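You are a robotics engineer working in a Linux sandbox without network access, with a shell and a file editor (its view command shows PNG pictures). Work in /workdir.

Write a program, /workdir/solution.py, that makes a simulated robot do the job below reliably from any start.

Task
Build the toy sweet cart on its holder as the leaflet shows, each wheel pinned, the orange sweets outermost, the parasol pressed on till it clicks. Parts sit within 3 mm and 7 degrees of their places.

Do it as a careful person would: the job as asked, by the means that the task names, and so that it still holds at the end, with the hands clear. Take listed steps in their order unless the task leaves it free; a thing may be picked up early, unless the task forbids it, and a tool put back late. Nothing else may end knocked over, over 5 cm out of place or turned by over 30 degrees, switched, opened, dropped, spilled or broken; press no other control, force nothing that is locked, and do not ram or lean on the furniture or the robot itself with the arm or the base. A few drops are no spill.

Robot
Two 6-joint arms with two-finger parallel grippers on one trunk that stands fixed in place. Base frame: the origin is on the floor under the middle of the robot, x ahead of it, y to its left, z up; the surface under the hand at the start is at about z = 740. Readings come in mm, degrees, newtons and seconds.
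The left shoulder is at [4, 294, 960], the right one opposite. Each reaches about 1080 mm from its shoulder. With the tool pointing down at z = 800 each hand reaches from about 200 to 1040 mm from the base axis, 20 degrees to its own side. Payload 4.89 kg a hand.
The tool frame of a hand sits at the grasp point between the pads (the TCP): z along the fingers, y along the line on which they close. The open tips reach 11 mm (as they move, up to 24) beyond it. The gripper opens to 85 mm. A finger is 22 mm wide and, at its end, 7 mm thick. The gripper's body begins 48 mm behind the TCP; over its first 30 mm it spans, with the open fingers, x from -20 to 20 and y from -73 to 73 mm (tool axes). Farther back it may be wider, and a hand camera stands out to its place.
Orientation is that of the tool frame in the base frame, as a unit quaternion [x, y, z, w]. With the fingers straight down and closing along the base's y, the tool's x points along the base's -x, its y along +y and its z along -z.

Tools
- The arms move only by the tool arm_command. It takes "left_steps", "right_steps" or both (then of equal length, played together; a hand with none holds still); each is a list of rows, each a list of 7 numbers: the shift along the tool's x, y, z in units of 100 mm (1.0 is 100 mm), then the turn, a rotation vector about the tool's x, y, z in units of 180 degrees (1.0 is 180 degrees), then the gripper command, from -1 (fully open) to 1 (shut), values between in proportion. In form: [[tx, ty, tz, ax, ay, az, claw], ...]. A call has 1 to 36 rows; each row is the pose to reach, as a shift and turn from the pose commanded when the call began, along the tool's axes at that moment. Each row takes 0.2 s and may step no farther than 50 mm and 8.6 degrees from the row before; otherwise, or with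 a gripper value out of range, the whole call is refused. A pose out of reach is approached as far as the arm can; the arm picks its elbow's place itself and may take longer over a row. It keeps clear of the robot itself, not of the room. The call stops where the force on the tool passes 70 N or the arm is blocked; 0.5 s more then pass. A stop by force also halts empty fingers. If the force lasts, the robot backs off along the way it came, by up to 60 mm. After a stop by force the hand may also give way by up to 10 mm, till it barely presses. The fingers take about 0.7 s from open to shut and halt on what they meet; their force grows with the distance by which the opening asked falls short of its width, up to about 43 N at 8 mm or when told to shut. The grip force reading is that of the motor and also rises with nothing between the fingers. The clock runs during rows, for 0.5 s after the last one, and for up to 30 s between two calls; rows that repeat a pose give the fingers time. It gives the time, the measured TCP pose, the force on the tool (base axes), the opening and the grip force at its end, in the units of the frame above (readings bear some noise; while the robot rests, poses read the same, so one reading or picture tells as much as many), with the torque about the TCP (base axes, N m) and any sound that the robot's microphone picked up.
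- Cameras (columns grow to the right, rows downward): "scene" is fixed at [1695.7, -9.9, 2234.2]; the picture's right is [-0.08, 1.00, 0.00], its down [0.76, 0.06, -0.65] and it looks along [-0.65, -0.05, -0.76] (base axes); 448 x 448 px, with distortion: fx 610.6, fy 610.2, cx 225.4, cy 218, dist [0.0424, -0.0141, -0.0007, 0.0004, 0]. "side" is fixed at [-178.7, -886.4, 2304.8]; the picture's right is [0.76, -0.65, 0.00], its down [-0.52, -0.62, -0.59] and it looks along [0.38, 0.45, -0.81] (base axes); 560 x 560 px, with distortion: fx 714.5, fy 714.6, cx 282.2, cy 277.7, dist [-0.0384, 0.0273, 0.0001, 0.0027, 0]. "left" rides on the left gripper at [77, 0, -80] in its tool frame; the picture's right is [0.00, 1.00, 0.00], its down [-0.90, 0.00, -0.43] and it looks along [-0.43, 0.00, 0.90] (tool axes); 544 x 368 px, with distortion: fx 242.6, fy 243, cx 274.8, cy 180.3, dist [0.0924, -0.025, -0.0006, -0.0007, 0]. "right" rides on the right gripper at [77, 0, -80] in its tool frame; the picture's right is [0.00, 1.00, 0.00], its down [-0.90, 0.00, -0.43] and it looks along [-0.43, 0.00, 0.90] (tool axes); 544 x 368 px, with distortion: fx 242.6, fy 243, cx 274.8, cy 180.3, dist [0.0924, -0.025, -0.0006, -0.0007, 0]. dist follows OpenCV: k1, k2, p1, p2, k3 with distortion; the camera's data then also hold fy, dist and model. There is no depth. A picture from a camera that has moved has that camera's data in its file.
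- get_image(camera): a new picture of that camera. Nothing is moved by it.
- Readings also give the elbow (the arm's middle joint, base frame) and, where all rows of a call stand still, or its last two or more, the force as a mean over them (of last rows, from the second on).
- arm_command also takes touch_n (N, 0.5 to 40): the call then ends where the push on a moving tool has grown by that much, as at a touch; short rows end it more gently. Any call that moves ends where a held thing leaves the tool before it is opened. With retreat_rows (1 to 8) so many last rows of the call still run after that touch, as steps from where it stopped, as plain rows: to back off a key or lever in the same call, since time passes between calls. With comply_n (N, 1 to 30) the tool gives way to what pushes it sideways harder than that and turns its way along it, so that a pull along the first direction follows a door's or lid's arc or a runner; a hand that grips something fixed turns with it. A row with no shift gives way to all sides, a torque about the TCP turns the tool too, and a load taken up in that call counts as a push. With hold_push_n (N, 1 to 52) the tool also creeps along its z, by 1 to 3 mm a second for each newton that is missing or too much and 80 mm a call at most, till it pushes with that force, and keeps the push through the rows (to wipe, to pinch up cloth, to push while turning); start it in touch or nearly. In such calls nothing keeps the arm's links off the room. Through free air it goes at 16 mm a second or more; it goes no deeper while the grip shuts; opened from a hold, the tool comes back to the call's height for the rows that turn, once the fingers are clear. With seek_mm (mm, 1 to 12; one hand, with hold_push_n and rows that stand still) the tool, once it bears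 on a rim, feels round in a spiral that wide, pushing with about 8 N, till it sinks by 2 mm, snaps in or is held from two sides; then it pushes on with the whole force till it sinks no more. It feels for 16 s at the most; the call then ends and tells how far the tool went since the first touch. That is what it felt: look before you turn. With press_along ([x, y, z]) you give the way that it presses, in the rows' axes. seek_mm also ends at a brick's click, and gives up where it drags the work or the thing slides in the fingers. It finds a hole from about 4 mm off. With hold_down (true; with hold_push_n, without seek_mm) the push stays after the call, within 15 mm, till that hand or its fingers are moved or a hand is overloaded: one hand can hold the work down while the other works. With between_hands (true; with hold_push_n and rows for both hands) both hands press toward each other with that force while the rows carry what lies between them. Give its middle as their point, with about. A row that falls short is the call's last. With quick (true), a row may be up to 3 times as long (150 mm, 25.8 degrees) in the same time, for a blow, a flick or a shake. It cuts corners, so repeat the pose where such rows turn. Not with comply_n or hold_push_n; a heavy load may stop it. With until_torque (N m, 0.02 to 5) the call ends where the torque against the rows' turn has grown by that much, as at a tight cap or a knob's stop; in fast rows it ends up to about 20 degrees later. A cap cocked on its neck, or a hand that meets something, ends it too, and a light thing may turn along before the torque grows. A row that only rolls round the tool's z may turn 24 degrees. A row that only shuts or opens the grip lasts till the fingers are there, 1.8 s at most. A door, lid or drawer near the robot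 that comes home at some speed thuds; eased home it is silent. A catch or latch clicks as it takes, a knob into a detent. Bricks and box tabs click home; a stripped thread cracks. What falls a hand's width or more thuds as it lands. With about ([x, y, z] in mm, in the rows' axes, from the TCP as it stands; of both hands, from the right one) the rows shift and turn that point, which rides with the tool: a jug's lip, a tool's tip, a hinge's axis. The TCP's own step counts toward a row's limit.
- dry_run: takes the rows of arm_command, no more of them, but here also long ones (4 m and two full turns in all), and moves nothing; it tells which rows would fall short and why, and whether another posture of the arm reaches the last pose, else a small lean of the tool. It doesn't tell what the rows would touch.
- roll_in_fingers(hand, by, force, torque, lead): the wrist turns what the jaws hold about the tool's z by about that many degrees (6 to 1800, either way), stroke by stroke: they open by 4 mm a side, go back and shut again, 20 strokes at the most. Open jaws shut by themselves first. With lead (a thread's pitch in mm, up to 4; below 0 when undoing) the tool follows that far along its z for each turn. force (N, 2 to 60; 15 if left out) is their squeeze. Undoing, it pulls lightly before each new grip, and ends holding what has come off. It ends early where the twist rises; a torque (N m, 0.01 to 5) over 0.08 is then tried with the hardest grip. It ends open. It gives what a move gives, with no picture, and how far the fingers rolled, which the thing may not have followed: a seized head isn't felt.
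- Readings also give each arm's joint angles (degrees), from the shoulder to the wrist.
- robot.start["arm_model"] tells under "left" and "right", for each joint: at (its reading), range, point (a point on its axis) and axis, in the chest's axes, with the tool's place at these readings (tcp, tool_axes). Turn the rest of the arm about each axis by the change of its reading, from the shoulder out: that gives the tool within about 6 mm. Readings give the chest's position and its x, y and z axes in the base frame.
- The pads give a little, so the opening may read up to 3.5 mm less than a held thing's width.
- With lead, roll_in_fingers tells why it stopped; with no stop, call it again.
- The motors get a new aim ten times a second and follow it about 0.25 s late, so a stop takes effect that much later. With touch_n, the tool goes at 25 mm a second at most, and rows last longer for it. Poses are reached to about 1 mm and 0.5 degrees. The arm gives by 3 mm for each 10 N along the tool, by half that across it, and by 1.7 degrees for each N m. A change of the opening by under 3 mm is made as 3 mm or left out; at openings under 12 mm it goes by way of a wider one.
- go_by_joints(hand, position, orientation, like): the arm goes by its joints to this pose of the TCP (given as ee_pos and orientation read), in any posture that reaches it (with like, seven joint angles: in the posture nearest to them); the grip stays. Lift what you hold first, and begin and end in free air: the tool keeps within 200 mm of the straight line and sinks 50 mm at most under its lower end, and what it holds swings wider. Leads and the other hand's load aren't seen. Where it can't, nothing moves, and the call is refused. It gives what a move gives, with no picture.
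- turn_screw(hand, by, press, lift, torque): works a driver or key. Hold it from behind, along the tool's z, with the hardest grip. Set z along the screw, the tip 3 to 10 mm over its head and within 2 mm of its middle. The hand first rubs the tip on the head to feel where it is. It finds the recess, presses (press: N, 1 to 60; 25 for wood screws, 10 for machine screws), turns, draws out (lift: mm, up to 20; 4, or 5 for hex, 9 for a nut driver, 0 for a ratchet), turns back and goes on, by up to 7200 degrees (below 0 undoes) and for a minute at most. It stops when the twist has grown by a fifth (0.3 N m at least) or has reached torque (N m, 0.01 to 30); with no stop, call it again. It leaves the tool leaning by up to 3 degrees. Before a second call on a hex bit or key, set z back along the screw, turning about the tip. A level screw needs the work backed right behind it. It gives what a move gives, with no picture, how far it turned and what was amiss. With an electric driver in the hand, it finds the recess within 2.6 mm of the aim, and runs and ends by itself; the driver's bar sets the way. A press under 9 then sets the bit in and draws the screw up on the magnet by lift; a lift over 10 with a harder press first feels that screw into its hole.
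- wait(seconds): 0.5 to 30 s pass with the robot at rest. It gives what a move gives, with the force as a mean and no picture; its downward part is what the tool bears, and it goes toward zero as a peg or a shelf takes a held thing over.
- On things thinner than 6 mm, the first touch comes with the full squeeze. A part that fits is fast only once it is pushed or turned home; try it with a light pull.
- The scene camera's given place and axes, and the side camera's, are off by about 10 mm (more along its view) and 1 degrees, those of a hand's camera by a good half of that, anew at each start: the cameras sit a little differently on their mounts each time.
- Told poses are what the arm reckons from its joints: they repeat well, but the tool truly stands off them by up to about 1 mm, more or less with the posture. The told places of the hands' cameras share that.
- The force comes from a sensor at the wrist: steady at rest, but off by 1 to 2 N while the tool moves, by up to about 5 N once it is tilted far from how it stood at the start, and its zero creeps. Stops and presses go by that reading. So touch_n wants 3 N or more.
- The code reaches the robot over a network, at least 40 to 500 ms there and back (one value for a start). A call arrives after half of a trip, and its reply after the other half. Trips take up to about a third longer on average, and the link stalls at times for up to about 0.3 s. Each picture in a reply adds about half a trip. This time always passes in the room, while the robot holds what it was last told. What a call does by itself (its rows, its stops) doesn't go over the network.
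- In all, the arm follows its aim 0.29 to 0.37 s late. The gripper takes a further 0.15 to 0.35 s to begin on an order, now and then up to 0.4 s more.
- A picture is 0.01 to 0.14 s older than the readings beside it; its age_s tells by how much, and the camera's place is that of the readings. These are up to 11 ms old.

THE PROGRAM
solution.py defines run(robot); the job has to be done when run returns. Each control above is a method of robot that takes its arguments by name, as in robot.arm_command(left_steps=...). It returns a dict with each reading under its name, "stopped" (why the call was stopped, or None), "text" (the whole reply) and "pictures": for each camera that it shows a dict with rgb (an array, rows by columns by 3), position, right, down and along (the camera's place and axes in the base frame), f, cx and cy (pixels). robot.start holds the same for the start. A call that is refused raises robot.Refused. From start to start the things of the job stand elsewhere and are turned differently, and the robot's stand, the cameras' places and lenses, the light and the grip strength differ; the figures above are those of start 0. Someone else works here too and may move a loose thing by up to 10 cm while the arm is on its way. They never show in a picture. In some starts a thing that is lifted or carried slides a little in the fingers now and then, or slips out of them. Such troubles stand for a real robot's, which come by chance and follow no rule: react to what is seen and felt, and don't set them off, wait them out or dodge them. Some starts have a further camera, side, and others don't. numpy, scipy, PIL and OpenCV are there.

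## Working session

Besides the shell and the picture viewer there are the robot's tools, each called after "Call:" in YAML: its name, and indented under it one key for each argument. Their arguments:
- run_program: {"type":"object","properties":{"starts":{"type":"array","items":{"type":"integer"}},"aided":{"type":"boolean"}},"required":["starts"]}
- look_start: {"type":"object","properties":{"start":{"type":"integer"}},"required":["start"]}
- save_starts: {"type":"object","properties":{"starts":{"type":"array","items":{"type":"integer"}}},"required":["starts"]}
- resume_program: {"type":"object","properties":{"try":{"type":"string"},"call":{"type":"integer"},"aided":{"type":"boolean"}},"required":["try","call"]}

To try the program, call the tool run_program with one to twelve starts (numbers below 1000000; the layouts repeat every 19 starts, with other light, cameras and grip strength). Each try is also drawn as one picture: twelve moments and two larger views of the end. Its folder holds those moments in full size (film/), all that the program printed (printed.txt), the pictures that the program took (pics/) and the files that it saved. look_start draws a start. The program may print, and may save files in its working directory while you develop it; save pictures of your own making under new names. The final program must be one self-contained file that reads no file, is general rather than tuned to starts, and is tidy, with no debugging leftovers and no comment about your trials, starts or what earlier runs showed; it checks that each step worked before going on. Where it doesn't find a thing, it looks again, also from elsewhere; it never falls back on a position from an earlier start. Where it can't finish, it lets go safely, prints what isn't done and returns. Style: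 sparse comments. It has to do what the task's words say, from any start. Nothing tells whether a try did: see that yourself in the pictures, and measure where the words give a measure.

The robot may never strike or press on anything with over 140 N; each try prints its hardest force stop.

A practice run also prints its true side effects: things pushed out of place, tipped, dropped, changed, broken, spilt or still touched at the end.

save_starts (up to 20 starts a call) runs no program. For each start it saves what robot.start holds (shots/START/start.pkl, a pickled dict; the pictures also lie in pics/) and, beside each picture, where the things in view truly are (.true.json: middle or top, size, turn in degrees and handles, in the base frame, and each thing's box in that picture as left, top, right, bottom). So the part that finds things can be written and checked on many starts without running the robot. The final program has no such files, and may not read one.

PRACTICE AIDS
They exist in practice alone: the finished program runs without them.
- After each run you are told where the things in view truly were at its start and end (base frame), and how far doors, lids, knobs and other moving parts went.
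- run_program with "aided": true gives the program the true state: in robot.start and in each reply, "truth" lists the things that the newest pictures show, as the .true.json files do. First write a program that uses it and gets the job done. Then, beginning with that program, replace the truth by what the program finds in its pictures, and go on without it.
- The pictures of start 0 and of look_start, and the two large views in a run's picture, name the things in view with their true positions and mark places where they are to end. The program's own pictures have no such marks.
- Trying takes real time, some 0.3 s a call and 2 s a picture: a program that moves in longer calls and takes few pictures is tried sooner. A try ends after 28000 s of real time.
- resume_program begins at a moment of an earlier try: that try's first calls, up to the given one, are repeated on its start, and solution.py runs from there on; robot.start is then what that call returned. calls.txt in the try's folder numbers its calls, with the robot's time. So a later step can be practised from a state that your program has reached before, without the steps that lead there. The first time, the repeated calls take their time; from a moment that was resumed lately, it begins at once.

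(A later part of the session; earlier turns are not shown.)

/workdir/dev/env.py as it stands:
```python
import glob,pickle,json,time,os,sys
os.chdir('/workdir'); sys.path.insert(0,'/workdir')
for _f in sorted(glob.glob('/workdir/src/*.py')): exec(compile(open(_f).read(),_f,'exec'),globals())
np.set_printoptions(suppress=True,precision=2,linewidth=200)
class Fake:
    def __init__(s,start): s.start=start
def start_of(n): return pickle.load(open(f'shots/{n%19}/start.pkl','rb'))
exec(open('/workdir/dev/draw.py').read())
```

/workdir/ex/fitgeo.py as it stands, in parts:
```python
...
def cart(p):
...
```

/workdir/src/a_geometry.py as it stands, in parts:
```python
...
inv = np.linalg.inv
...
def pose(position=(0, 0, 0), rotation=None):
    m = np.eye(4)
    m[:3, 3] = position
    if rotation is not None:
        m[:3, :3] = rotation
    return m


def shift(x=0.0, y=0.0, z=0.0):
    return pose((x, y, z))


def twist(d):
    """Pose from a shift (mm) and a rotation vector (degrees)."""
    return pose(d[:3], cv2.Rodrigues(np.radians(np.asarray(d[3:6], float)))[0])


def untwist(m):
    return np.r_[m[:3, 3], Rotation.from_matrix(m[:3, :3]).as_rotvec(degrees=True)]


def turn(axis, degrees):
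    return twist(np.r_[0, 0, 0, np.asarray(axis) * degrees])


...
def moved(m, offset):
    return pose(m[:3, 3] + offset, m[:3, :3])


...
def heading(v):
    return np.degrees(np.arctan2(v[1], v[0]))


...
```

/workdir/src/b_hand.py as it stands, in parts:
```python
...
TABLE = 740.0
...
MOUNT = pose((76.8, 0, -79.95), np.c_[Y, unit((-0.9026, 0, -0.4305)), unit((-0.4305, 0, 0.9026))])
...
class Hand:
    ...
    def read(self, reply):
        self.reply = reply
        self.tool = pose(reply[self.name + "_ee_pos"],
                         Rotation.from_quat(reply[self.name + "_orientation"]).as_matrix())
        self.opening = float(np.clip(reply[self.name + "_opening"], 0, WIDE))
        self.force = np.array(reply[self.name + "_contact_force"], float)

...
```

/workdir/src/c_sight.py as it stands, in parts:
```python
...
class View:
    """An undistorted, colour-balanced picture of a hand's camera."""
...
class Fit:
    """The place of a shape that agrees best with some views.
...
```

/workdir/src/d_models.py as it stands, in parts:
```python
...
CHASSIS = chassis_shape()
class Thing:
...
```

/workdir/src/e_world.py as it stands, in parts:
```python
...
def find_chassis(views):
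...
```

Call:
run_program:
  starts: [4,5,6,7,8,9,10,11]

```text
start 4: the program ran to its end; ended at 76 s after 54 calls; force stops 0; side effects: none; picture: runs/006_start4/film.png
truly, at the start (base frame, mm): cart wheel middle [551.0, 171.0, 751.0], turned 102.0 degrees; brass linchpin middle [568.0, 288.0, 746.0], turned -179.0 degrees; cart wheel middle [474.0, -9.0, 768.0], turned 48.0 degrees; brass linchpin middle [574.0, -154.0, 746.0], turned -102.0 degrees; cart wheel middle [433.0, -307.0, 768.0], turned -169.0 degrees; brass linchpin middle [586.0, -408.0, 746.0], turned 8.0 degrees; cart wheel middle [645.0, -253.0, 768.0], turned 52.0 degrees; brass linchpin middle [476.0, -205.0, 746.0], turned 95.0 degrees; long cart board middle [628.0, 37.0, 756.0], turned -49.0 degrees; long cart board middle [677.0, 370.0, 756.0], turned 31.0 degrees; short cart board middle [854.0, 177.0, 756.0], turned -27.0 degrees; short cart board middle [809.0, 40.0, 756.0], turned 177.0 degrees; orange plaster sweet middle [766.0, -244.0, 761.0], turned 24.0 degrees; white plaster sweet middle [699.0, -322.0, 761.0], turned 144.0 degrees; white plaster sweet middle [805.0, -62.0, 761.0], turned 24.0 degrees; orange plaster sweet middle [495.0, -101.0, 761.0], turned 89.0 degrees
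truly, at the end (base frame, mm): cart wheel middle [551.0, 171.0, 751.0], turned 102.0 degrees; brass linchpin middle [568.0, 288.0, 746.0], turned -179.0 degrees; cart wheel middle [474.0, -9.0, 768.0], turned 48.0 degrees; brass linchpin middle [574.0, -154.0, 746.0], turned -102.0 degrees; cart wheel middle [433.0, -307.0, 768.0], turned -169.0 degrees; brass linchpin middle [586.0, -408.0, 746.0], turned 8.0 degrees; cart wheel middle [645.0, -253.0, 768.0], turned 52.0 degrees; brass linchpin middle [476.0, -205.0, 746.0], turned 95.0 degrees; long cart board middle [628.0, 37.0, 756.0], turned -49.0 degrees; long cart board middle [677.0, 370.0, 756.0], turned 31.0 degrees; short cart board middle [854.0, 177.0, 756.0], turned -27.0 degrees; short cart board middle [809.0, 40.0, 756.0], turned 177.0 degrees; orange plaster sweet middle [766.0, -244.0, 761.0], turned 24.0 degrees; white plaster sweet middle [699.0, -322.0, 761.0], turned 144.0 degrees; white plaster sweet middle [805.0, -62.0, 761.0], turned 24.0 degrees; orange plaster sweet middle [495.0, -101.0, 761.0], turned 89.0 degrees
cart [626.6977674  -64.60817077 790.        ] 0.9048139363969849
time 101.48923969268799 75.9

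start 5: the program ran to its end; ended at 92 s after 54 calls; force stops 0; side effects: none; picture: runs/006_start5/film.png
truly, at the start (base frame, mm): cart wheel middle [499.0, 72.0, 768.0], turned -17.0 degrees; brass linchpin middle [772.0, -94.0, 746.0], turned 75.0 degrees; cart wheel middle [379.0, -121.0, 768.0], turned 30.0 degrees; brass linchpin middle [428.0, 355.0, 746.0], turned -170.0 degrees; cart wheel middle [570.0, -239.0, 768.0], turned -15.0 degrees; brass linchpin middle [502.0, -199.0, 746.0], turned 148.0 degrees; cart wheel middle [396.0, -430.0, 768.0], turned 39.0 degrees; brass linchpin middle [613.0, -287.0, 746.0], turned 173.0 degrees; long cart board middle [629.0, 25.0, 756.0], turned 22.0 degrees; long cart board middle [537.0, 214.0, 756.0], turned -75.0 degrees; short cart board middle [402.0, -4.0, 756.0], turned -162.0 degrees; short cart board middle [717.0, -142.0, 756.0], turned -147.0 degrees; orange plaster sweet middle [466.0, -100.0, 761.0], turned 16.0 degrees; white plaster sweet middle [589.0, -171.0, 761.0], turned -113.0 degrees; white plaster sweet middle [739.0, -213.0, 761.0], turned 78.0 degrees; orange plaster sweet middle [700.0, -75.0, 761.0], turned 159.0 degrees
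truly, at the end (base frame, mm): cart wheel middle [499.0, 72.0, 768.0], turned -17.0 degrees; brass linchpin middle [772.0, -94.0, 746.0], turned 75.0 degrees; cart wheel middle [379.0, -121.0, 768.0], turned 30.0 degrees; brass linchpin middle [428.0, 355.0, 746.0], turned -170.0 degrees; cart wheel middle [570.0, -239.0, 768.0], turned -15.0 degrees; brass linchpin middle [502.0, -199.0, 746.0], turned 148.0 degrees; cart wheel middle [396.0, -430.0, 768.0], turned 39.0 degrees; brass linchpin middle [613.0, -287.0, 746.0], turned 173.0 degrees; long cart board middle [629.0, 25.0, 756.0], turned 22.0 degrees; long cart board middle [537.0, 214.0, 756.0], turned -75.0 degrees; short cart board middle [402.0, -4.0, 756.0], turned -162.0 degrees; short cart board middle [717.0, -142.0, 756.0], turned -147.0 degrees; orange plaster sweet middle [466.0, -100.0, 761.0], turned 16.0 degrees; white plaster sweet middle [589.0, -171.0, 761.0], turned -113.0 degrees; white plaster sweet middle [739.0, -213.0, 761.0], turned 78.0 degrees; orange plaster sweet middle [700.0, -75.0, 761.0], turned 159.0 degrees
cart [578.43172868 -71.54271347 790.        ] 0.9173890451477605
time 104.11745762825012 91.2

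start 6: the program ran to its end; ended at 70 s after 54 calls; force stops 0; side effects: none; picture: runs/006_start6/film.png
truly, at the start (base frame, mm): cart wheel middle [419.0, -90.0, 768.0], turned 81.0 degrees; brass linchpin middle [629.0, 53.0, 746.0], turned 50.0 degrees; cart wheel middle [481.0, 395.0, 768.0], turned -164.0 degrees; brass linchpin middle [486.0, -54.0, 746.0], turned 159.0 degrees; cart wheel middle [498.0, -397.0, 768.0], turned 45.0 degrees; brass linchpin middle [582.0, -373.0, 746.0], turned -67.0 degrees; cart wheel middle [407.0, -367.0, 768.0], turned 101.0 degrees; brass linchpin middle [667.0, -145.0, 746.0], turned 39.0 degrees; long cart board middle [715.0, 160.0, 756.0], turned 35.0 degrees; long cart board middle [388.0, 239.0, 756.0], turned 94.0 degrees; short cart board middle [539.0, 107.0, 756.0], turned -153.0 degrees; short cart board middle [760.0, 52.0, 756.0], turned -164.0 degrees; orange plaster sweet middle [425.0, -142.0, 761.0], turned -96.0 degrees; white plaster sweet middle [734.0, -194.0, 761.0], turned 102.0 degrees; white plaster sweet middle [625.0, -235.0, 761.0], turned 176.0 degrees; orange plaster sweet middle [608.0, -149.0, 761.0], turned 103.0 degrees
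truly, at the end (base frame, mm): cart wheel middle [419.0, -90.0, 768.0], turned 81.0 degrees; brass linchpin middle [629.0, 53.0, 746.0], turned 50.0 degrees; cart wheel middle [481.0, 395.0, 768.0], turned -164.0 degrees; brass linchpin middle [486.0, -54.0, 746.0], turned 159.0 degrees; cart wheel middle [498.0, -397.0, 768.0], turned 45.0 degrees; brass linchpin middle [582.0, -373.0, 746.0], turned -67.0 degrees; cart wheel middle [407.0, -367.0, 768.0], turned 101.0 degrees; brass linchpin middle [667.0, -145.0, 746.0], turned 39.0 degrees; long cart board middle [715.0, 160.0, 756.0], turned 35.0 degrees; long cart board middle [388.0, 239.0, 756.0], turned 94.0 degrees; short cart board middle [539.0, 107.0, 756.0], turned -153.0 degrees; short cart board middle [760.0, 52.0, 756.0], turned -164.0 degrees; orange plaster sweet middle [425.0, -142.0, 761.0], turned -96.0 degrees; white plaster sweet middle [734.0, -194.0, 761.0], turned 102.0 degrees; white plaster sweet middle [625.0, -235.0, 761.0], turned 176.0 degrees; orange plaster sweet middle [608.0, -149.0, 761.0], turned 103.0 degrees
cart [580.22896899 -15.74286328 790.        ] 0.9212321277039028
time 87.94338893890381 70.2

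start 7: the program ran to its end; ended at 99 s after 54 calls; force stops 0; side effects: none; picture: runs/006_start7/film.png
truly, at the start (base frame, mm): cart wheel middle [458.0, -112.0, 768.0], turned -15.0 degrees; brass linchpin middle [699.0, 55.0, 746.0], turned 40.0 degrees; cart wheel middle [833.0, 312.0, 768.0], turned -146.0 degrees; brass linchpin middle [442.0, 183.0, 746.0], turned -44.0 degrees; cart wheel middle [464.0, 41.0, 768.0], turned 130.0 degrees; brass linchpin middle [617.0, -323.0, 746.0], turned 19.0 degrees; cart wheel middle [554.0, -164.0, 768.0], turned 44.0 degrees; brass linchpin middle [593.0, -370.0, 746.0], turned -44.0 degrees; long cart board middle [749.0, -12.0, 756.0], turned 81.0 degrees; long cart board middle [662.0, 407.0, 756.0], turned 42.0 degrees; short cart board middle [827.0, 222.0, 756.0], turned 179.0 degrees; short cart board middle [492.0, 349.0, 756.0], turned -69.0 degrees; orange plaster sweet middle [631.0, -177.0, 761.0], turned -104.0 degrees; white plaster sweet middle [716.0, -154.0, 761.0], turned 117.0 degrees; white plaster sweet middle [603.0, 118.0, 761.0], turned 16.0 degrees; orange plaster sweet middle [664.0, -330.0, 761.0], turned 134.0 degrees
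truly, at the end (base frame, mm): cart wheel middle [458.0, -112.0, 768.0], turned -15.0 degrees; brass linchpin middle [699.0, 55.0, 746.0], turned 40.0 degrees; cart wheel middle [833.0, 312.0, 768.0], turned -146.0 degrees; brass linchpin middle [442.0, 183.0, 746.0], turned -44.0 degrees; cart wheel middle [464.0, 41.0, 768.0], turned 130.0 degrees; brass linchpin middle [617.0, -323.0, 746.0], turned 19.0 degrees; cart wheel middle [554.0, -164.0, 768.0], turned 44.0 degrees; brass linchpin middle [593.0, -370.0, 746.0], turned -44.0 degrees; long cart board middle [749.0, -12.0, 756.0], turned 81.0 degrees; long cart board middle [662.0, 407.0, 756.0], turned 42.0 degrees; short cart board middle [827.0, 222.0, 756.0], turned 179.0 degrees; short cart board middle [492.0, 349.0, 756.0], turned -69.0 degrees; orange plaster sweet middle [631.0, -177.0, 761.0], turned -104.0 degrees; white plaster sweet middle [716.0, -154.0, 761.0], turned 117.0 degrees; white plaster sweet middle [603.0, 118.0, 761.0], turned 16.0 degrees; orange plaster sweet middle [664.0, -330.0, 761.0], turned 134.0 degrees
cart [618.61892148 -18.40006024 790.        ] 0.9022309082727383
time 107.72181105613708 98.0

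start 8: the program ran to its end; ended at 95 s after 54 calls; force stops 0; side effects: none; picture: runs/006_start8/film.png
truly, at the start (base frame, mm): cart wheel middle [497.0, 234.0, 768.0], turned -108.0 degrees; brass linchpin middle [634.0, -6.0, 746.0], turned -166.0 degrees; cart wheel middle [504.0, 319.0, 768.0], turned -153.0 degrees; brass linchpin middle [597.0, 38.0, 746.0], turned -77.0 degrees; cart wheel middle [796.0, -54.0, 768.0], turned -176.0 degrees; brass linchpin middle [664.0, -354.0, 746.0], turned -35.0 degrees; cart wheel middle [485.0, 96.0, 768.0], turned -79.0 degrees; brass linchpin middle [561.0, -4.0, 746.0], turned 133.0 degrees; long cart board middle [540.0, 115.0, 756.0], turned -94.0 degrees; long cart board middle [735.0, 545.0, 756.0], turned -2.0 degrees; short cart board middle [876.0, 167.0, 756.0], turned -45.0 degrees; short cart board middle [833.0, 450.0, 756.0], turned 64.0 degrees; orange plaster sweet middle [635.0, 265.0, 761.0], turned 53.0 degrees; white plaster sweet middle [810.0, 73.0, 761.0], turned 116.0 degrees; white plaster sweet middle [772.0, 156.0, 761.0], turned 21.0 degrees; orange plaster sweet middle [741.0, -25.0, 761.0], turned 179.0 degrees
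truly, at the end (base frame, mm): cart wheel middle [497.0, 234.0, 768.0], turned -108.0 degrees; brass linchpin middle [634.0, -6.0, 746.0], turned -166.0 degrees; cart wheel middle [504.0, 319.0, 768.0], turned -153.0 degrees; brass linchpin middle [597.0, 38.0, 746.0], turned -77.0 degrees; cart wheel middle [796.0, -54.0, 768.0], turned -176.0 degrees; brass linchpin middle [664.0, -354.0, 746.0], turned -35.0 degrees; cart wheel middle [485.0, 96.0, 768.0], turned -79.0 degrees; brass linchpin middle [561.0, -4.0, 746.0], turned 133.0 degrees; long cart board middle [540.0, 115.0, 756.0], turned -94.0 degrees; long cart board middle [735.0, 545.0, 756.0], turned -2.0 degrees; short cart board middle [876.0, 167.0, 756.0], turned -45.0 degrees; short cart board middle [833.0, 450.0, 756.0], turned 64.0 degrees; orange plaster sweet middle [635.0, 265.0, 761.0], turned 53.0 degrees; white plaster sweet middle [810.0, 73.0, 761.0], turned 116.0 degrees; white plaster sweet middle [772.0, 156.0, 761.0], turned 21.0 degrees; orange plaster sweet middle [741.0, -25.0, 761.0], turned 179.0 degrees
cart [673.31388637 135.4914874  790.        ] 0.8820942227053074
time 105.2533667087555 94.6

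start 9: the program ran to its end; ended at 76 s after 54 calls; force stops 0; side effects: none; picture: runs/006_start9/film.png
truly, at the start (base frame, mm): cart wheel middle [646.0, 529.0, 768.0], turned 151.0 degrees; brass linchpin middle [643.0, 121.0, 746.0], turned 79.0 degrees; cart wheel middle [591.0, 479.0, 768.0], turned 172.0 degrees; brass linchpin middle [865.0, 223.0, 746.0], turned -123.0 degrees; cart wheel middle [517.0, 133.0, 768.0], turned -10.0 degrees; brass linchpin middle [804.0, -243.0, 746.0], turned 54.0 degrees; cart wheel middle [942.0, -188.0, 768.0], turned -142.0 degrees; brass linchpin middle [533.0, -170.0, 746.0], turned 117.0 degrees; long cart board middle [777.0, 490.0, 756.0], turned -1.0 degrees; long cart board middle [897.0, 344.0, 756.0], turned -81.0 degrees; short cart board middle [572.0, 139.0, 756.0], turned 44.0 degrees; short cart board middle [847.0, -67.0, 756.0], turned 16.0 degrees; orange plaster sweet middle [842.0, -117.0, 761.0], turned 101.0 degrees; white plaster sweet middle [558.0, -3.0, 761.0], turned 177.0 degrees; white plaster sweet middle [693.0, -124.0, 761.0], turned -164.0 degrees; orange plaster sweet middle [723.0, -239.0, 761.0], turned -107.0 degrees
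truly, at the end (base frame, mm): cart wheel middle [646.0, 529.0, 768.0], turned 151.0 degrees; brass linchpin middle [643.0, 121.0, 746.0], turned 79.0 degrees; cart wheel middle [591.0, 479.0, 768.0], turned 172.0 degrees; brass linchpin middle [865.0, 223.0, 746.0], turned -123.0 degrees; cart wheel middle [517.0, 133.0, 768.0], turned -10.0 degrees; brass linchpin middle [804.0, -243.0, 746.0], turned 54.0 degrees; cart wheel middle [942.0, -188.0, 768.0], turned -142.0 degrees; brass linchpin middle [533.0, -170.0, 746.0], turned 117.0 degrees; long cart board middle [777.0, 490.0, 756.0], turned -1.0 degrees; long cart board middle [897.0, 344.0, 756.0], turned -81.0 degrees; short cart board middle [572.0, 139.0, 756.0], turned 44.0 degrees; short cart board middle [847.0, -67.0, 756.0], turned 16.0 degrees; orange plaster sweet middle [842.0, -117.0, 761.0], turned 101.0 degrees; white plaster sweet middle [558.0, -3.0, 761.0], turned 177.0 degrees; white plaster sweet middle [693.0, -124.0, 761.0], turned -164.0 degrees; orange plaster sweet middle [723.0, -239.0, 761.0], turned -107.0 degrees
cart [723.27255908  83.60909232 790.        ] 0.8815604696326937
time 101.83852434158325 76.0

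start 10: the program ran to its end; ended at 88 s after 54 calls; force stops 0; side effects: none; picture: runs/006_start10/film.png
truly, at the start (base frame, mm): cart wheel middle [662.0, 175.0, 768.0], turned 3.0 degrees; brass linchpin middle [605.0, -63.0, 746.0], turned -101.0 degrees; cart wheel middle [555.0, 196.0, 768.0], turned -39.0 degrees; brass linchpin middle [807.0, -23.0, 746.0], turned 55.0 degrees; cart wheel middle [702.0, -211.0, 768.0], turned 105.0 degrees; brass linchpin middle [680.0, -58.0, 746.0], turned -70.0 degrees; cart wheel middle [836.0, -193.0, 768.0], turned -150.0 degrees; brass linchpin middle [623.0, -332.0, 746.0], turned -147.0 degrees; long cart board middle [906.0, 375.0, 756.0], turned -70.0 degrees; long cart board middle [760.0, 279.0, 765.0], turned -87.0 degrees; short cart board middle [882.0, 226.0, 756.0], turned 3.0 degrees; short cart board middle [807.0, 459.0, 756.0], turned 150.0 degrees; orange plaster sweet middle [746.0, 117.0, 761.0], turned -71.0 degrees; white plaster sweet middle [874.0, 27.0, 761.0], turned -96.0 degrees; white plaster sweet middle [561.0, 29.0, 761.0], turned -124.0 degrees; orange plaster sweet middle [901.0, 86.0, 761.0], turned -52.0 degrees
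truly, at the end (base frame, mm): cart wheel middle [662.0, 175.0, 768.0], turned 3.0 degrees; brass linchpin middle [605.0, -63.0, 746.0], turned -101.0 degrees; cart wheel middle [555.0, 196.0, 768.0], turned -39.0 degrees; brass linchpin middle [807.0, -23.0, 746.0], turned 55.0 degrees; cart wheel middle [702.0, -211.0, 768.0], turned 105.0 degrees; brass linchpin middle [680.0, -58.0, 746.0], turned -70.0 degrees; cart wheel middle [836.0, -193.0, 768.0], turned -150.0 degrees; brass linchpin middle [623.0, -332.0, 746.0], turned -147.0 degrees; long cart board middle [906.0, 375.0, 756.0], turned -70.0 degrees; long cart board middle [760.0, 279.0, 765.0], turned -87.0 degrees; short cart board middle [882.0, 226.0, 756.0], turned 3.0 degrees; short cart board middle [807.0, 459.0, 756.0], turned 150.0 degrees; orange plaster sweet middle [746.0, 117.0, 761.0], turned -71.0 degrees; white plaster sweet middle [874.0, 27.0, 761.0], turned -96.0 degrees; white plaster sweet middle [561.0, 29.0, 761.0], turned -124.0 degrees; orange plaster sweet middle [901.0, 86.0, 761.0], turned -52.0 degrees
cart [725.1117518   29.94982234 790.        ] 0.8525638387451046
time 110.64103627204895 87.0

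start 11: the program ran to its end; ended at 83 s after 54 calls; force stops 0; side effects: none; picture: runs/006_start11/film.png
truly, at the start (base frame, mm): cart wheel middle [464.0, 68.0, 768.0], turned 19.0 degrees; brass linchpin middle [483.0, -7.0, 746.0], turned -50.0 degrees; cart wheel middle [809.0, 293.0, 768.0], turned 125.0 degrees; brass linchpin middle [442.0, 303.0, 746.0], turned -4.0 degrees; cart wheel middle [463.0, -524.0, 768.0], turned -43.0 degrees; brass linchpin middle [718.0, -125.0, 746.0], turned -42.0 degrees; cart wheel middle [433.0, -213.0, 768.0], turned 23.0 degrees; brass linchpin middle [624.0, 112.0, 746.0], turned -1.0 degrees; long cart board middle [718.0, 171.0, 756.0], turned -161.0 degrees; long cart board middle [553.0, 382.0, 756.0], turned 128.0 degrees; short cart board middle [805.0, 47.0, 756.0], turned -172.0 degrees; short cart board middle [672.0, 99.0, 756.0], turned 69.0 degrees; orange plaster sweet middle [443.0, -313.0, 761.0], turned 155.0 degrees; white plaster sweet middle [688.0, -248.0, 761.0], turned -130.0 degrees; white plaster sweet middle [746.0, -28.0, 761.0], turned -42.0 degrees; orange plaster sweet middle [812.0, -346.0, 761.0], turned 141.0 degrees
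truly, at the end (base frame, mm): cart wheel middle [464.0, 68.0, 768.0], turned 19.0 degrees; brass linchpin middle [483.0, -7.0, 746.0], turned -50.0 degrees; cart wheel middle [809.0, 293.0, 768.0], turned 125.0 degrees; brass linchpin middle [442.0, 303.0, 746.0], turned -4.0 degrees; cart wheel middle [463.0, -524.0, 768.0], turned -43.0 degrees; brass linchpin middle [718.0, -125.0, 746.0], turned -42.0 degrees; cart wheel middle [433.0, -213.0, 768.0], turned 23.0 degrees; brass linchpin middle [624.0, 112.0, 746.0], turned -1.0 degrees; long cart board middle [718.0, 171.0, 756.0], turned -161.0 degrees; long cart board middle [553.0, 382.0, 756.0], turned 128.0 degrees; short cart board middle [805.0, 47.0, 756.0], turned -172.0 degrees; short cart board middle [672.0, 99.0, 756.0], turned 69.0 degrees; orange plaster sweet middle [443.0, -313.0, 761.0], turned 155.0 degrees; white plaster sweet middle [688.0, -248.0, 761.0], turned -130.0 degrees; white plaster sweet middle [746.0, -28.0, 761.0], turned -42.0 degrees; orange plaster sweet middle [812.0, -346.0, 761.0], turned 141.0 degrees
cart [624.11629662 -28.76527326 790.        ] 0.9200446721836659
time 107.37325763702393 82.6
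```

Call:
run_program:
  starts: [12,13,14,15,16,17,18]

```text
start 12: the program ran to its end; ended at 74 s after 54 calls; force stops 0; side effects: none; picture: runs/007_start12/film.png
truly, at the start (base frame, mm): cart wheel middle [533.0, -74.0, 768.0], turned -41.0 degrees; brass linchpin middle [863.0, 62.0, 746.0], turned -146.0 degrees; cart wheel middle [569.0, 105.0, 768.0], turned -169.0 degrees; brass linchpin middle [887.0, 125.0, 746.0], turned 170.0 degrees; cart wheel middle [865.0, -171.0, 768.0], turned 166.0 degrees; brass linchpin middle [601.0, -116.0, 746.0], turned 122.0 degrees; cart wheel middle [580.0, -403.0, 768.0], turned 115.0 degrees; brass linchpin middle [812.0, -208.0, 746.0], turned -56.0 degrees; long cart board middle [837.0, 272.0, 765.0], turned -94.0 degrees; long cart board middle [792.0, 275.0, 765.0], turned -94.0 degrees; short cart board middle [903.0, 310.0, 756.0], turned -104.0 degrees; short cart board middle [546.0, 181.0, 756.0], turned 96.0 degrees; orange plaster sweet middle [794.0, 152.0, 761.0], turned 0.0 degrees; white plaster sweet middle [584.0, 43.0, 761.0], turned 176.0 degrees; white plaster sweet middle [771.0, -156.0, 761.0], turned -139.0 degrees; orange plaster sweet middle [771.0, 77.0, 761.0], turned -59.0 degrees
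truly, at the end (base frame, mm): cart wheel middle [533.0, -74.0, 768.0], turned -41.0 degrees; brass linchpin middle [863.0, 62.0, 746.0], turned -146.0 degrees; cart wheel middle [569.0, 105.0, 768.0], turned -169.0 degrees; brass linchpin middle [887.0, 125.0, 746.0], turned 170.0 degrees; cart wheel middle [865.0, -171.0, 768.0], turned 166.0 degrees; brass linchpin middle [601.0, -116.0, 746.0], turned 122.0 degrees; cart wheel middle [580.0, -403.0, 768.0], turned 115.0 degrees; brass linchpin middle [812.0, -208.0, 746.0], turned -56.0 degrees; long cart board middle [837.0, 272.0, 765.0], turned -94.0 degrees; long cart board middle [792.0, 275.0, 765.0], turned -94.0 degrees; short cart board middle [903.0, 310.0, 756.0], turned -104.0 degrees; short cart board middle [546.0, 181.0, 756.0], turned 96.0 degrees; orange plaster sweet middle [794.0, 152.0, 761.0], turned 0.0 degrees; white plaster sweet middle [584.0, 43.0, 761.0], turned 176.0 degrees; white plaster sweet middle [771.0, -156.0, 761.0], turned -139.0 degrees; orange plaster sweet middle [771.0, 77.0, 761.0], turned -59.0 degrees
cart [724.92591228 -18.26472016 790.        ] 0.871742267235257
time 107.15709590911865 73.7

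start 13: the program ran to its end; ended at 76 s after 54 calls; force stops 0; side effects: none; picture: runs/007_start13/film.png
truly, at the start (base frame, mm): cart wheel middle [387.0, 159.0, 768.0], turned -2.0 degrees; brass linchpin middle [403.0, 59.0, 746.0], turned -72.0 degrees; cart wheel middle [481.0, 339.0, 768.0], turned 128.0 degrees; brass linchpin middle [577.0, 25.0, 746.0], turned 57.0 degrees; cart wheel middle [397.0, -439.0, 768.0], turned -39.0 degrees; brass linchpin middle [732.0, -156.0, 746.0], turned -171.0 degrees; cart wheel middle [585.0, -242.0, 768.0], turned 5.0 degrees; brass linchpin middle [497.0, 53.0, 746.0], turned -40.0 degrees; long cart board middle [703.0, 218.0, 765.0], turned -88.0 degrees; long cart board middle [704.0, 62.0, 756.0], turned 14.0 degrees; short cart board middle [448.0, 23.0, 756.0], turned 108.0 degrees; short cart board middle [429.0, -163.0, 756.0], turned 74.0 degrees; orange plaster sweet middle [382.0, -98.0, 761.0], turned 133.0 degrees; white plaster sweet middle [699.0, -242.0, 761.0], turned 60.0 degrees; white plaster sweet middle [749.0, -54.0, 761.0], turned -31.0 degrees; orange plaster sweet middle [391.0, -260.0, 761.0], turned 68.0 degrees
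truly, at the end (base frame, mm): cart wheel middle [387.0, 159.0, 768.0], turned -2.0 degrees; brass linchpin middle [403.0, 59.0, 746.0], turned -72.0 degrees; cart wheel middle [481.0, 339.0, 768.0], turned 128.0 degrees; brass linchpin middle [577.0, 25.0, 746.0], turned 57.0 degrees; cart wheel middle [397.0, -439.0, 768.0], turned -39.0 degrees; brass linchpin middle [732.0, -156.0, 746.0], turned -171.0 degrees; cart wheel middle [585.0, -242.0, 768.0], turned 5.0 degrees; brass linchpin middle [497.0, 53.0, 746.0], turned -40.0 degrees; long cart board middle [703.0, 218.0, 765.0], turned -88.0 degrees; long cart board middle [704.0, 62.0, 756.0], turned 14.0 degrees; short cart board middle [448.0, 23.0, 756.0], turned 108.0 degrees; short cart board middle [429.0, -163.0, 756.0], turned 74.0 degrees; orange plaster sweet middle [382.0, -98.0, 761.0], turned 133.0 degrees; white plaster sweet middle [699.0, -242.0, 761.0], turned 60.0 degrees; white plaster sweet middle [749.0, -54.0, 761.0], turned -31.0 degrees; orange plaster sweet middle [391.0, -260.0, 761.0], turned 68.0 degrees
cart [565.46810709 -76.34750474 790.        ] 0.8831016136064341
time 108.32591557502747 75.7

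start 14: the program ran to its end; ended at 73 s after 54 calls; force stops 0; side effects: none; picture: runs/007_start14/film.png
truly, at the start (base frame, mm): cart wheel middle [857.0, 268.0, 768.0], turned -72.0 degrees; brass linchpin middle [489.0, 81.0, 746.0], turned -170.0 degrees; cart wheel middle [453.0, 432.0, 768.0], turned 177.0 degrees; brass linchpin middle [468.0, 129.0, 746.0], turned -8.0 degrees; cart wheel middle [462.0, -367.0, 768.0], turned -71.0 degrees; brass linchpin middle [649.0, 40.0, 746.0], turned -62.0 degrees; cart wheel middle [652.0, -177.0, 768.0], turned -167.0 degrees; brass linchpin middle [556.0, -187.0, 746.0], turned -51.0 degrees; long cart board middle [701.0, 269.0, 756.0], turned 95.0 degrees; long cart board middle [641.0, 144.0, 756.0], turned 3.0 degrees; short cart board middle [698.0, 435.0, 756.0], turned -111.0 degrees; short cart board middle [537.0, 343.0, 756.0], turned 80.0 degrees; orange plaster sweet middle [410.0, 71.0, 761.0], turned -83.0 degrees; white plaster sweet middle [568.0, -136.0, 761.0], turned 93.0 degrees; white plaster sweet middle [621.0, -72.0, 761.0], turned 136.0 degrees; orange plaster sweet middle [420.0, -25.0, 761.0], turned 27.0 degrees
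truly, at the end (base frame, mm): cart wheel middle [857.0, 268.0, 768.0], turned -72.0 degrees; brass linchpin middle [489.0, 81.0, 746.0], turned -170.0 degrees; cart wheel middle [453.0, 432.0, 768.0], turned 177.0 degrees; brass linchpin middle [468.0, 129.0, 746.0], turned -8.0 degrees; cart wheel middle [462.0, -367.0, 768.0], turned -71.0 degrees; brass linchpin middle [649.0, 40.0, 746.0], turned -62.0 degrees; cart wheel middle [652.0, -177.0, 768.0], turned -167.0 degrees; brass linchpin middle [556.0, -187.0, 746.0], turned -51.0 degrees; long cart board middle [701.0, 269.0, 756.0], turned 95.0 degrees; long cart board middle [641.0, 144.0, 756.0], turned 3.0 degrees; short cart board middle [698.0, 435.0, 756.0], turned -111.0 degrees; short cart board middle [537.0, 343.0, 756.0], turned 80.0 degrees; orange plaster sweet middle [410.0, 71.0, 761.0], turned -83.0 degrees; white plaster sweet middle [568.0, -136.0, 761.0], turned 93.0 degrees; white plaster sweet middle [621.0, -72.0, 761.0], turned 136.0 degrees; orange plaster sweet middle [420.0, -25.0, 761.0], turned 27.0 degrees
cart [566.73742441  28.72681675 790.        ] 0.9226642907220898
time 104.54266095161438 72.8

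start 15: the program ran to its end; ended at 78 s after 54 calls; force stops 0; side effects: none; picture: runs/007_start15/film.png
truly, at the start (base frame, mm): cart wheel middle [643.0, 403.0, 768.0], turned -180.0 degrees; brass linchpin middle [837.0, 355.0, 746.0], turned 99.0 degrees; cart wheel middle [571.0, 335.0, 768.0], turned 77.0 degrees; brass linchpin middle [634.0, 48.0, 746.0], turned 100.0 degrees; cart wheel middle [785.0, -164.0, 768.0], turned 102.0 degrees; brass linchpin middle [696.0, -196.0, 746.0], turned -173.0 degrees; cart wheel middle [848.0, -244.0, 768.0], turned -62.0 degrees; brass linchpin middle [852.0, -152.0, 746.0], turned 10.0 degrees; long cart board middle [837.0, 204.0, 765.0], turned -82.0 degrees; long cart board middle [792.0, 198.0, 765.0], turned -82.0 degrees; short cart board middle [542.0, 201.0, 756.0], turned 60.0 degrees; short cart board middle [885.0, 16.0, 756.0], turned 58.0 degrees; orange plaster sweet middle [626.0, -56.0, 761.0], turned 97.0 degrees; white plaster sweet middle [528.0, 8.0, 761.0], turned -63.0 degrees; white plaster sweet middle [576.0, 89.0, 761.0], turned -167.0 degrees; orange plaster sweet middle [711.0, -134.0, 761.0], turned 133.0 degrees
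truly, at the end (base frame, mm): cart wheel middle [643.0, 403.0, 768.0], turned -180.0 degrees; brass linchpin middle [837.0, 355.0, 746.0], turned 99.0 degrees; cart wheel middle [571.0, 335.0, 768.0], turned 77.0 degrees; brass linchpin middle [634.0, 48.0, 746.0], turned 100.0 degrees; cart wheel middle [785.0, -164.0, 768.0], turned 102.0 degrees; brass linchpin middle [696.0, -196.0, 746.0], turned -173.0 degrees; cart wheel middle [848.0, -244.0, 768.0], turned -62.0 degrees; brass linchpin middle [852.0, -152.0, 746.0], turned 10.0 degrees; long cart board middle [837.0, 204.0, 765.0], turned -82.0 degrees; long cart board middle [792.0, 198.0, 765.0], turned -82.0 degrees; short cart board middle [542.0, 201.0, 756.0], turned 60.0 degrees; short cart board middle [885.0, 16.0, 756.0], turned 58.0 degrees; orange plaster sweet middle [626.0, -56.0, 761.0], turned 97.0 degrees; white plaster sweet middle [528.0, 8.0, 761.0], turned -63.0 degrees; white plaster sweet middle [576.0, 89.0, 761.0], turned -167.0 degrees; orange plaster sweet middle [711.0, -134.0, 761.0], turned 133.0 degrees
cart [730.67948117 -23.06899496 790.        ] 0.8678759424582028
time 110.63514947891235 77.6

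start 16: the program ran to its end; ended at 80 s after 54 calls; force stops 0; side effects: none; picture: runs/007_start16/film.png
truly, at the start (base frame, mm): cart wheel middle [536.0, 421.0, 768.0], turned 108.0 degrees; brass linchpin middle [546.0, 480.0, 746.0], turned 49.0 degrees; cart wheel middle [624.0, 330.0, 768.0], turned -164.0 degrees; brass linchpin middle [491.0, 277.0, 746.0], turned -97.0 degrees; cart wheel middle [786.0, -68.0, 768.0], turned 17.0 degrees; brass linchpin middle [873.0, -94.0, 746.0], turned 97.0 degrees; cart wheel middle [625.0, -62.0, 768.0], turned -8.0 degrees; brass linchpin middle [546.0, -386.0, 746.0], turned 164.0 degrees; long cart board middle [830.0, 164.0, 756.0], turned -137.0 degrees; long cart board middle [642.0, 497.0, 756.0], turned 57.0 degrees; short cart board middle [619.0, 165.0, 756.0], turned -112.0 degrees; short cart board middle [825.0, 268.0, 756.0], turned 39.0 degrees; orange plaster sweet middle [700.0, -212.0, 761.0], turned 95.0 degrees; white plaster sweet middle [528.0, 35.0, 761.0], turned -132.0 degrees; white plaster sweet middle [736.0, 175.0, 761.0], turned -176.0 degrees; orange plaster sweet middle [678.0, -145.0, 761.0], turned 75.0 degrees
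truly, at the end (base frame, mm): cart wheel middle [536.0, 421.0, 768.0], turned 108.0 degrees; brass linchpin middle [546.0, 480.0, 746.0], turned 49.0 degrees; cart wheel middle [624.0, 330.0, 768.0], turned -164.0 degrees; brass linchpin middle [491.0, 277.0, 746.0], turned -97.0 degrees; cart wheel middle [786.0, -68.0, 768.0], turned 17.0 degrees; brass linchpin middle [873.0, -94.0, 746.0], turned 97.0 degrees; cart wheel middle [625.0, -62.0, 768.0], turned -8.0 degrees; brass linchpin middle [546.0, -386.0, 746.0], turned 164.0 degrees; long cart board middle [830.0, 164.0, 756.0], turned -137.0 degrees; long cart board middle [642.0, 497.0, 756.0], turned 57.0 degrees; short cart board middle [619.0, 165.0, 756.0], turned -112.0 degrees; short cart board middle [825.0, 268.0, 756.0], turned 39.0 degrees; orange plaster sweet middle [700.0, -212.0, 761.0], turned 95.0 degrees; white plaster sweet middle [528.0, 35.0, 761.0], turned -132.0 degrees; white plaster sweet middle [736.0, 175.0, 761.0], turned -176.0 degrees; orange plaster sweet middle [678.0, -145.0, 761.0], turned 75.0 degrees
cart [680.18740739  77.51078323 790.        ] 0.9200768900009108
time 115.18675327301025 79.5

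start 17: the program ran to its end; ended at 89 s after 54 calls; force stops 0; side effects: none; picture: runs/007_start17/film.png
truly, at the start (base frame, mm): cart wheel middle [788.0, 339.0, 768.0], turned -159.0 degrees; brass linchpin middle [502.0, -41.0, 746.0], turned -95.0 degrees; cart wheel middle [757.0, 158.0, 768.0], turned -135.0 degrees; brass linchpin middle [504.0, 124.0, 746.0], turned 45.0 degrees; cart wheel middle [426.0, -72.0, 768.0], turned -114.0 degrees; brass linchpin middle [566.0, -121.0, 746.0], turned 109.0 degrees; cart wheel middle [694.0, -181.0, 768.0], turned 110.0 degrees; brass linchpin middle [452.0, 106.0, 746.0], turned 147.0 degrees; long cart board middle [598.0, 180.0, 756.0], turned 9.0 degrees; long cart board middle [615.0, 302.0, 765.0], turned -84.0 degrees; short cart board middle [385.0, 88.0, 756.0], turned 49.0 degrees; short cart board middle [502.0, 429.0, 756.0], turned 116.0 degrees; orange plaster sweet middle [396.0, -140.0, 761.0], turned -135.0 degrees; white plaster sweet middle [602.0, -170.0, 761.0], turned -150.0 degrees; white plaster sweet middle [761.0, 5.0, 761.0], turned 100.0 degrees; orange plaster sweet middle [397.0, -239.0, 761.0], turned -172.0 degrees
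truly, at the end (base frame, mm): cart wheel middle [788.0, 339.0, 768.0], turned -159.0 degrees; brass linchpin middle [502.0, -41.0, 746.0], turned -95.0 degrees; cart wheel middle [757.0, 158.0, 768.0], turned -135.0 degrees; brass linchpin middle [504.0, 124.0, 746.0], turned 45.0 degrees; cart wheel middle [426.0, -72.0, 768.0], turned -114.0 degrees; brass linchpin middle [566.0, -121.0, 746.0], turned 109.0 degrees; cart wheel middle [694.0, -181.0, 768.0], turned 110.0 degrees; brass linchpin middle [452.0, 106.0, 746.0], turned 147.0 degrees; long cart board middle [598.0, 180.0, 756.0], turned 9.0 degrees; long cart board middle [615.0, 302.0, 765.0], turned -84.0 degrees; short cart board middle [385.0, 88.0, 756.0], turned 49.0 degrees; short cart board middle [502.0, 429.0, 756.0], turned 116.0 degrees; orange plaster sweet middle [396.0, -140.0, 761.0], turned -135.0 degrees; white plaster sweet middle [602.0, -170.0, 761.0], turned -150.0 degrees; white plaster sweet middle [761.0, 5.0, 761.0], turned 100.0 degrees; orange plaster sweet middle [397.0, -239.0, 761.0], turned -172.0 degrees
cart [566.48642793  30.2733589  790.        ] 0.9272798280127346
time 114.61378955841064 88.2

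start 18: the program ran to its end; ended at 85 s after 54 calls; force stops 0; side effects: none; picture: runs/007_start18/film.png
truly, at the start (base frame, mm): cart wheel middle [442.0, 156.0, 768.0], turned -176.0 degrees; brass linchpin middle [725.0, 21.0, 746.0], turned -112.0 degrees; cart wheel middle [598.0, 137.0, 768.0], turned -69.0 degrees; brass linchpin middle [434.0, -71.0, 746.0], turned -171.0 degrees; cart wheel middle [501.0, -383.0, 768.0], turned -93.0 degrees; brass linchpin middle [622.0, -217.0, 746.0], turned 43.0 degrees; cart wheel middle [598.0, -312.0, 768.0], turned -23.0 degrees; brass linchpin middle [675.0, 62.0, 746.0], turned -11.0 degrees; long cart board middle [704.0, 282.0, 765.0], turned -83.0 degrees; long cart board middle [811.0, 225.0, 756.0], turned -108.0 degrees; short cart board middle [531.0, 369.0, 756.0], turned -62.0 degrees; short cart board middle [517.0, 112.0, 756.0], turned -177.0 degrees; orange plaster sweet middle [559.0, -109.0, 761.0], turned -126.0 degrees; white plaster sweet middle [484.0, -56.0, 761.0], turned 22.0 degrees; white plaster sweet middle [716.0, -168.0, 761.0], turned 131.0 degrees; orange plaster sweet middle [482.0, 43.0, 761.0], turned -9.0 degrees
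truly, at the end (base frame, mm): cart wheel middle [442.0, 156.0, 768.0], turned -176.0 degrees; brass linchpin middle [725.0, 21.0, 746.0], turned -112.0 degrees; cart wheel middle [598.0, 137.0, 768.0], turned -69.0 degrees; brass linchpin middle [434.0, -71.0, 746.0], turned -171.0 degrees; cart wheel middle [501.0, -383.0, 768.0], turned -93.0 degrees; brass linchpin middle [622.0, -217.0, 746.0], turned 43.0 degrees; cart wheel middle [598.0, -312.0, 768.0], turned -23.0 degrees; brass linchpin middle [675.0, 62.0, 746.0], turned -11.0 degrees; long cart board middle [704.0, 282.0, 765.0], turned -83.0 degrees; long cart board middle [811.0, 225.0, 756.0], turned -108.0 degrees; short cart board middle [531.0, 369.0, 756.0], turned -62.0 degrees; short cart board middle [517.0, 112.0, 756.0], turned -177.0 degrees; orange plaster sweet middle [559.0, -109.0, 761.0], turned -126.0 degrees; white plaster sweet middle [484.0, -56.0, 761.0], turned 22.0 degrees; white plaster sweet middle [716.0, -168.0, 761.0], turned 131.0 degrees; orange plaster sweet middle [482.0, 43.0, 761.0], turned -9.0 degrees
cart [629.5924825  -24.76217981 790.        ] 0.907929157987925
time 109.40066313743591 84.1
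```

```bash
cd /workdir; ls runs; du -sh runs; df -h . | tail -1
```

```text
002_start4
003_start0
004_start0
005_start0
005_start1
005_start2
005_start3
006_start10
006_start11
006_start4
006_start5
006_start6
006_start7
006_start8
006_start9
007_start12
007_start13
007_start14
007_start15
007_start16
007_start17
007_start18
574M	runs
/dev/vda        252G  2.1G   80G   3% /
```

```bash
cd /workdir; mkdir -p data; for d in runs/00[567]_start*; do n=${d##*start}; cp $d/survey.pkl data/survey$n.pkl; done
cat >> src/e_world.py <<'E'


def calibrate(hand, views, chassis):
    """Finds how the camera sits on the hand from views of the chassis. True if they agree."""
    sights, x, rough = [], np.zeros(12), chassis.place
    spreads = np.array([6, 6, 6, 0.8, 0.8, 0.8, 30, 30, 0.6, 0.08, 0.08, 10])
    frame = pose(chassis.centre)
    level = shift(*rough[:2, 3], TABLE) @ turn(Z, heading(rough[:3, 0]))

    def misfit(x):
        mount, place = MOUNT @ twist(x[:6]), level @ twist(x[6:])
        return np.concatenate([x / spreads] + [weight @ untwist(inv(frame) @ view.tool @ mount @ seen @ inv(place) @ frame)
                                               for view, seen, weight in sights])

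    for view in views:
        best = None
        for dx, dy in itertools.product((0, -9, 9), repeat=2):
            fit = Fit(CHASSIS, moved(chassis.place, (dx, dy, 0)), [view], (20, 20, 20, 2, 2, 3), (7, 5, 3, 2, 1.5, 1.5))
            best = fit if best is None or fit.score > best.score else best
            if best.score > 0.8:
                break
        if best.score > 0.6 and best.seen > 150:
            doubt = inv(best.information + best.prior) + np.diag(np.square([0.25] * 3 + [0.08] * 3))
            sights.append((view, inv(view.pose) @ best.place, np.linalg.cholesky(inv(doubt)).T))
            x = least_squares(misfit, x, loss="soft_l1", f_scale=2).x
            hand.mount, chassis.place = MOUNT @ twist(x[:6]), level @ twist(x[6:])
    hand.calibrated = len(sights) >= 5 and np.abs(misfit(x)[12:]).mean() < 2
    hand.dbg = x, np.abs(misfit(x)[12:]).mean(), np.abs(misfit(x)[12:]).max(), len(sights)
    return hand.calibrated
E
cat >> dev/env.py <<'E'
def survey_of(n):
    d=pickle.load(open(f'data/survey{n}.pkl','rb')); r=Fake(d['start']); H={k:Hand(r,k) for k in('left','right')}
    V=[]
    for e in d['log']:
        h=H[e['hand']]; h.opening=e['opening']; v=View(e['pic'],h); v.tag=e['tag']; V.append(v)
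    return H,V
E
cat > dev/t_cal.py <<'E'
exec(open('/workdir/dev/env.py').read())
out={}
for s in range(19):
    H,V=survey_of(s); t=time.time()
    f=find_chassis([v for v in V if v.tag=='over'][:1]); cart=Thing(CHASSIS,f.place)
    for h in H.values():
        ok=calibrate(h,[v for v in V if v.hand is h and v.tag in('over','cart')],cart)
        print(s,h.name[0],ok,h.dbg[0][:6],cart.place[:3,3],untwist(cart.place)[3:],np.round(h.dbg[1:],2),round(time.time()-t,1))
    out[s]=(H['left'].mount,H['right'].mount,cart.place)
pickle.dump(out,open('data/cal.pkl','wb'))
E
python3 dev/t_cal.py
```

```text
0 l True [-2.4  -6.97 -7.36 -0.36 -0.02 -0.77] [575.04 -70.72 740.17] [  0.02   0.06 179.99] [0.29 1.16 7.  ] 0.5
0 r True [ 0.48  1.28 -3.78  0.18 -0.08 -0.28] [575.09 -70.16 740.13] [   0.     -0.02 -179.88] [0.3  1.24 7.  ] 1.0
1 l True [-3.61  2.06 -0.86 -0.24 -0.28  0.08] [575.04  80.26 740.02] [   0.1    -0.04 -179.99] [0.28 1.31 7.  ] 0.6
1 r True [ 0.06 -0.24 -4.    0.18  0.1   0.31] [575.13  79.72 740.03] [   0.12    0.03 -179.96] [0.3  1.18 7.  ] 1.0
2 l True [ 3.39  5.11  2.    0.56 -0.49 -0.16] [624.99  79.51 740.01] [-0.04  0.   -0.02] [0.34 0.83 7.  ] 0.4
2 r True [ 2.74  0.66 -6.7  -0.17  0.19 -0.05] [625.01  80.84 739.81] [ 0.03 -0.01  0.07] [0.24 0.76 7.  ] 0.8
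3 l True [-0.33  0.28 -2.34 -0.04 -0.29 -0.39] [725.17  79.9  740.55] [-0.05 -0.02  0.04] [0.26 0.89 7.  ] 0.4
3 r True [-4.22  0.96 -0.06 -0.13 -0.2   0.28] [724.71  80.85 740.36] [ 0.   -0.04  0.12] [0.4  1.57 7.  ] 0.9
4 l True [-2.61  1.67  2.16  0.54 -0.37 -0.37] [625.87 -70.12 740.27] [-0.07  0.01  0.14] [0.3  0.81 7.  ] 0.4
4 r True [-2.28 -5.98 -4.13  0.43  0.39  0.15] [625.6  -69.85 740.11] [ 0.02 -0.03 -0.05] [0.36 1.27 7.  ] 0.8
5 l True [-3.05 -3.53  3.59  0.06  0.38  0.49] [575.71 -70.48 740.48] [   0.04   -0.02 -179.89] [0.33 1.26 7.  ] 0.6
5 r True [-1.21 -0.16  8.24 -0.69 -0.37  0.34] [575.41 -70.12 739.85] [   0.04    0.06 -179.9 ] [0.27 0.78 7.  ] 1.0
6 l True [-2.32 -4.6   8.45  0.55 -0.4   0.05] [575.66 -20.24 739.89] [   0.01   -0.08 -179.97] [0.28 0.9  7.  ] 0.6
6 r True [-0.3   3.85 -0.7  -0.36 -0.18 -0.45] [575.59 -19.79 740.11] [ -0.03  -0.04 179.9 ] [0.23 0.93 7.  ] 0.9
7 l True [-0.04  7.29  3.15  0.22 -0.27  0.34] [624.84 -19.89 739.92] [ 0.01  0.03 -0.16] [0.31 1.04 7.  ] 0.4
7 r True [-4.52  1.44 -0.36  0.48  0.35 -0.34] [625.04 -20.13 739.84] [ 0.06  0.02 -0.07] [0.34 1.2  7.  ] 0.8
8 l True [-5.52  0.32 -5.54 -0.43 -0.06  0.08] [674.92 129.77 740.19] [-0.04  0.06  0.03] [0.38 1.16 7.  ] 0.5
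8 r True [ 2.4  -4.5   3.85  0.25 -0.41  0.4 ] [675.49 129.96 740.22] [ 0.01 -0.    0.04] [0.28 1.45 7.  ] 1.1
9 l True [-3.8   2.54 -5.17 -0.19  0.07  0.1 ] [725.02  80.38 740.33] [-0.01  0.01  0.02] [0.36 1.46 7.  ] 0.4
9 r True [ 0.39 -4.9   6.08 -0.02  1.11  0.22] [724.86  80.52 740.53] [0.05 0.   0.1 ] [0.44 1.51 7.  ] 0.9
10 l True [-0.4  -0.73 -0.42 -0.04  0.05  0.24] [725.3   29.98 740.15] [-0.04 -0.06  0.05] [0.44 1.56 7.  ] 0.6
10 r True [ 1.05 -0.63 -0.06  0.22 -0.28  0.4 ] [724.64  30.17 740.64] [0.04 0.02 0.09] [0.37 1.16 7.  ] 1.1
11 l True [ 5.68  2.65  3.58  0.45  0.39 -0.11] [625.28 -20.39 740.27] [-0.02 -0.    0.04] [0.16 0.51 7.  ] 0.6
11 r True [ 1.29  2.65  5.13  0.04 -0.12  0.2 ] [625.33 -19.57 740.18] [ 0.05 -0.01 -0.08] [0.28 0.93 7.  ] 1.1
12 l True [-2.7  -1.36 -0.99 -0.23  0.09  0.31] [725.24 -20.35 740.57] [-0.04  0.01  0.02] [0.29 0.98 7.  ] 0.3
12 r True [ 5.39 -5.1   7.49 -0.23  0.02 -0.1 ] [725.26 -19.85 740.09] [ 0.03  0.02 -0.08] [0.32 0.91 7.  ] 0.9
13 l True [ 2.98 -0.47 12.51 -0.55  0.6  -0.09] [574.63 -69.36 740.35] [  -0.     -0.03 -179.98] [0.33 0.82 7.  ] 0.8
13 r True [-0.62  0.23  1.74 -0.42 -0.15  0.49] [574.76 -70.02 740.1 ] [   0.02    0.   -179.96] [0.38 1.13 7.  ] 1.5
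14 l True [ 5.72  2.12 14.68 -0.09 -0.67  0.05] [575.18  30.49 740.11] [  -0.04   -0.04 -179.98] [0.27 0.75 7.  ] 0.7
14 r True [-3.22  3.32  3.99 -0.29  0.08 -0.4 ] [574.45  31.11 740.04] [  -0.04    0.   -179.88] [0.3  0.84 7.  ] 1.6
15 l True [  2.18   2.98 -17.35   0.29   0.29  -0.33] [724.66 -18.88 739.52] [ 0.04  0.02 -0.19] [0.3  1.71 7.  ] 0.4
15 r True [ 4.46 -0.7   2.92 -0.23 -0.38 -0.23] [724.73 -18.63 740.29] [ 0.08  0.01 -0.02] [0.31 0.92 7.  ] 0.7
16 l True [-3.9  -2.02 -5.52  0.2   0.79 -0.2 ] [674.8   79.46 740.66] [-0.05  0.01  0.06] [0.38 1.09 7.  ] 0.4
16 r True [ 1.22 -2.18  8.46  0.39  0.32 -0.57] [674.62  79.33 740.09] [ 0.03  0.05 -0.07] [0.4 1.  7. ] 0.7
17 l True [-1.56  2.77 12.87 -0.28  0.04  0.36] [576.11  29.94 740.32] [   0.21    0.03 -179.82] [0.5 2.9 7. ] 0.6
17 r True [ 3.04  0.21 -4.84  0.1   0.06 -0.38] [575.31  29.8  739.88] [   0.04    0.04 -179.95] [0.27 1.28 7.  ] 1.3
18 l True [ 3.4  -0.21  1.63  0.72  0.1   0.1 ] [625.65 -20.64 740.17] [-0.08 -0.09  0.23] [0.55 1.64 7.  ] 0.8
18 r True [-4.8  -0.54 -4.44  0.17  0.28  0.38] [626.41 -20.54 739.65] [ 0.   -0.08 -0.01] [0.49 1.99 7.  ] 1.1
```

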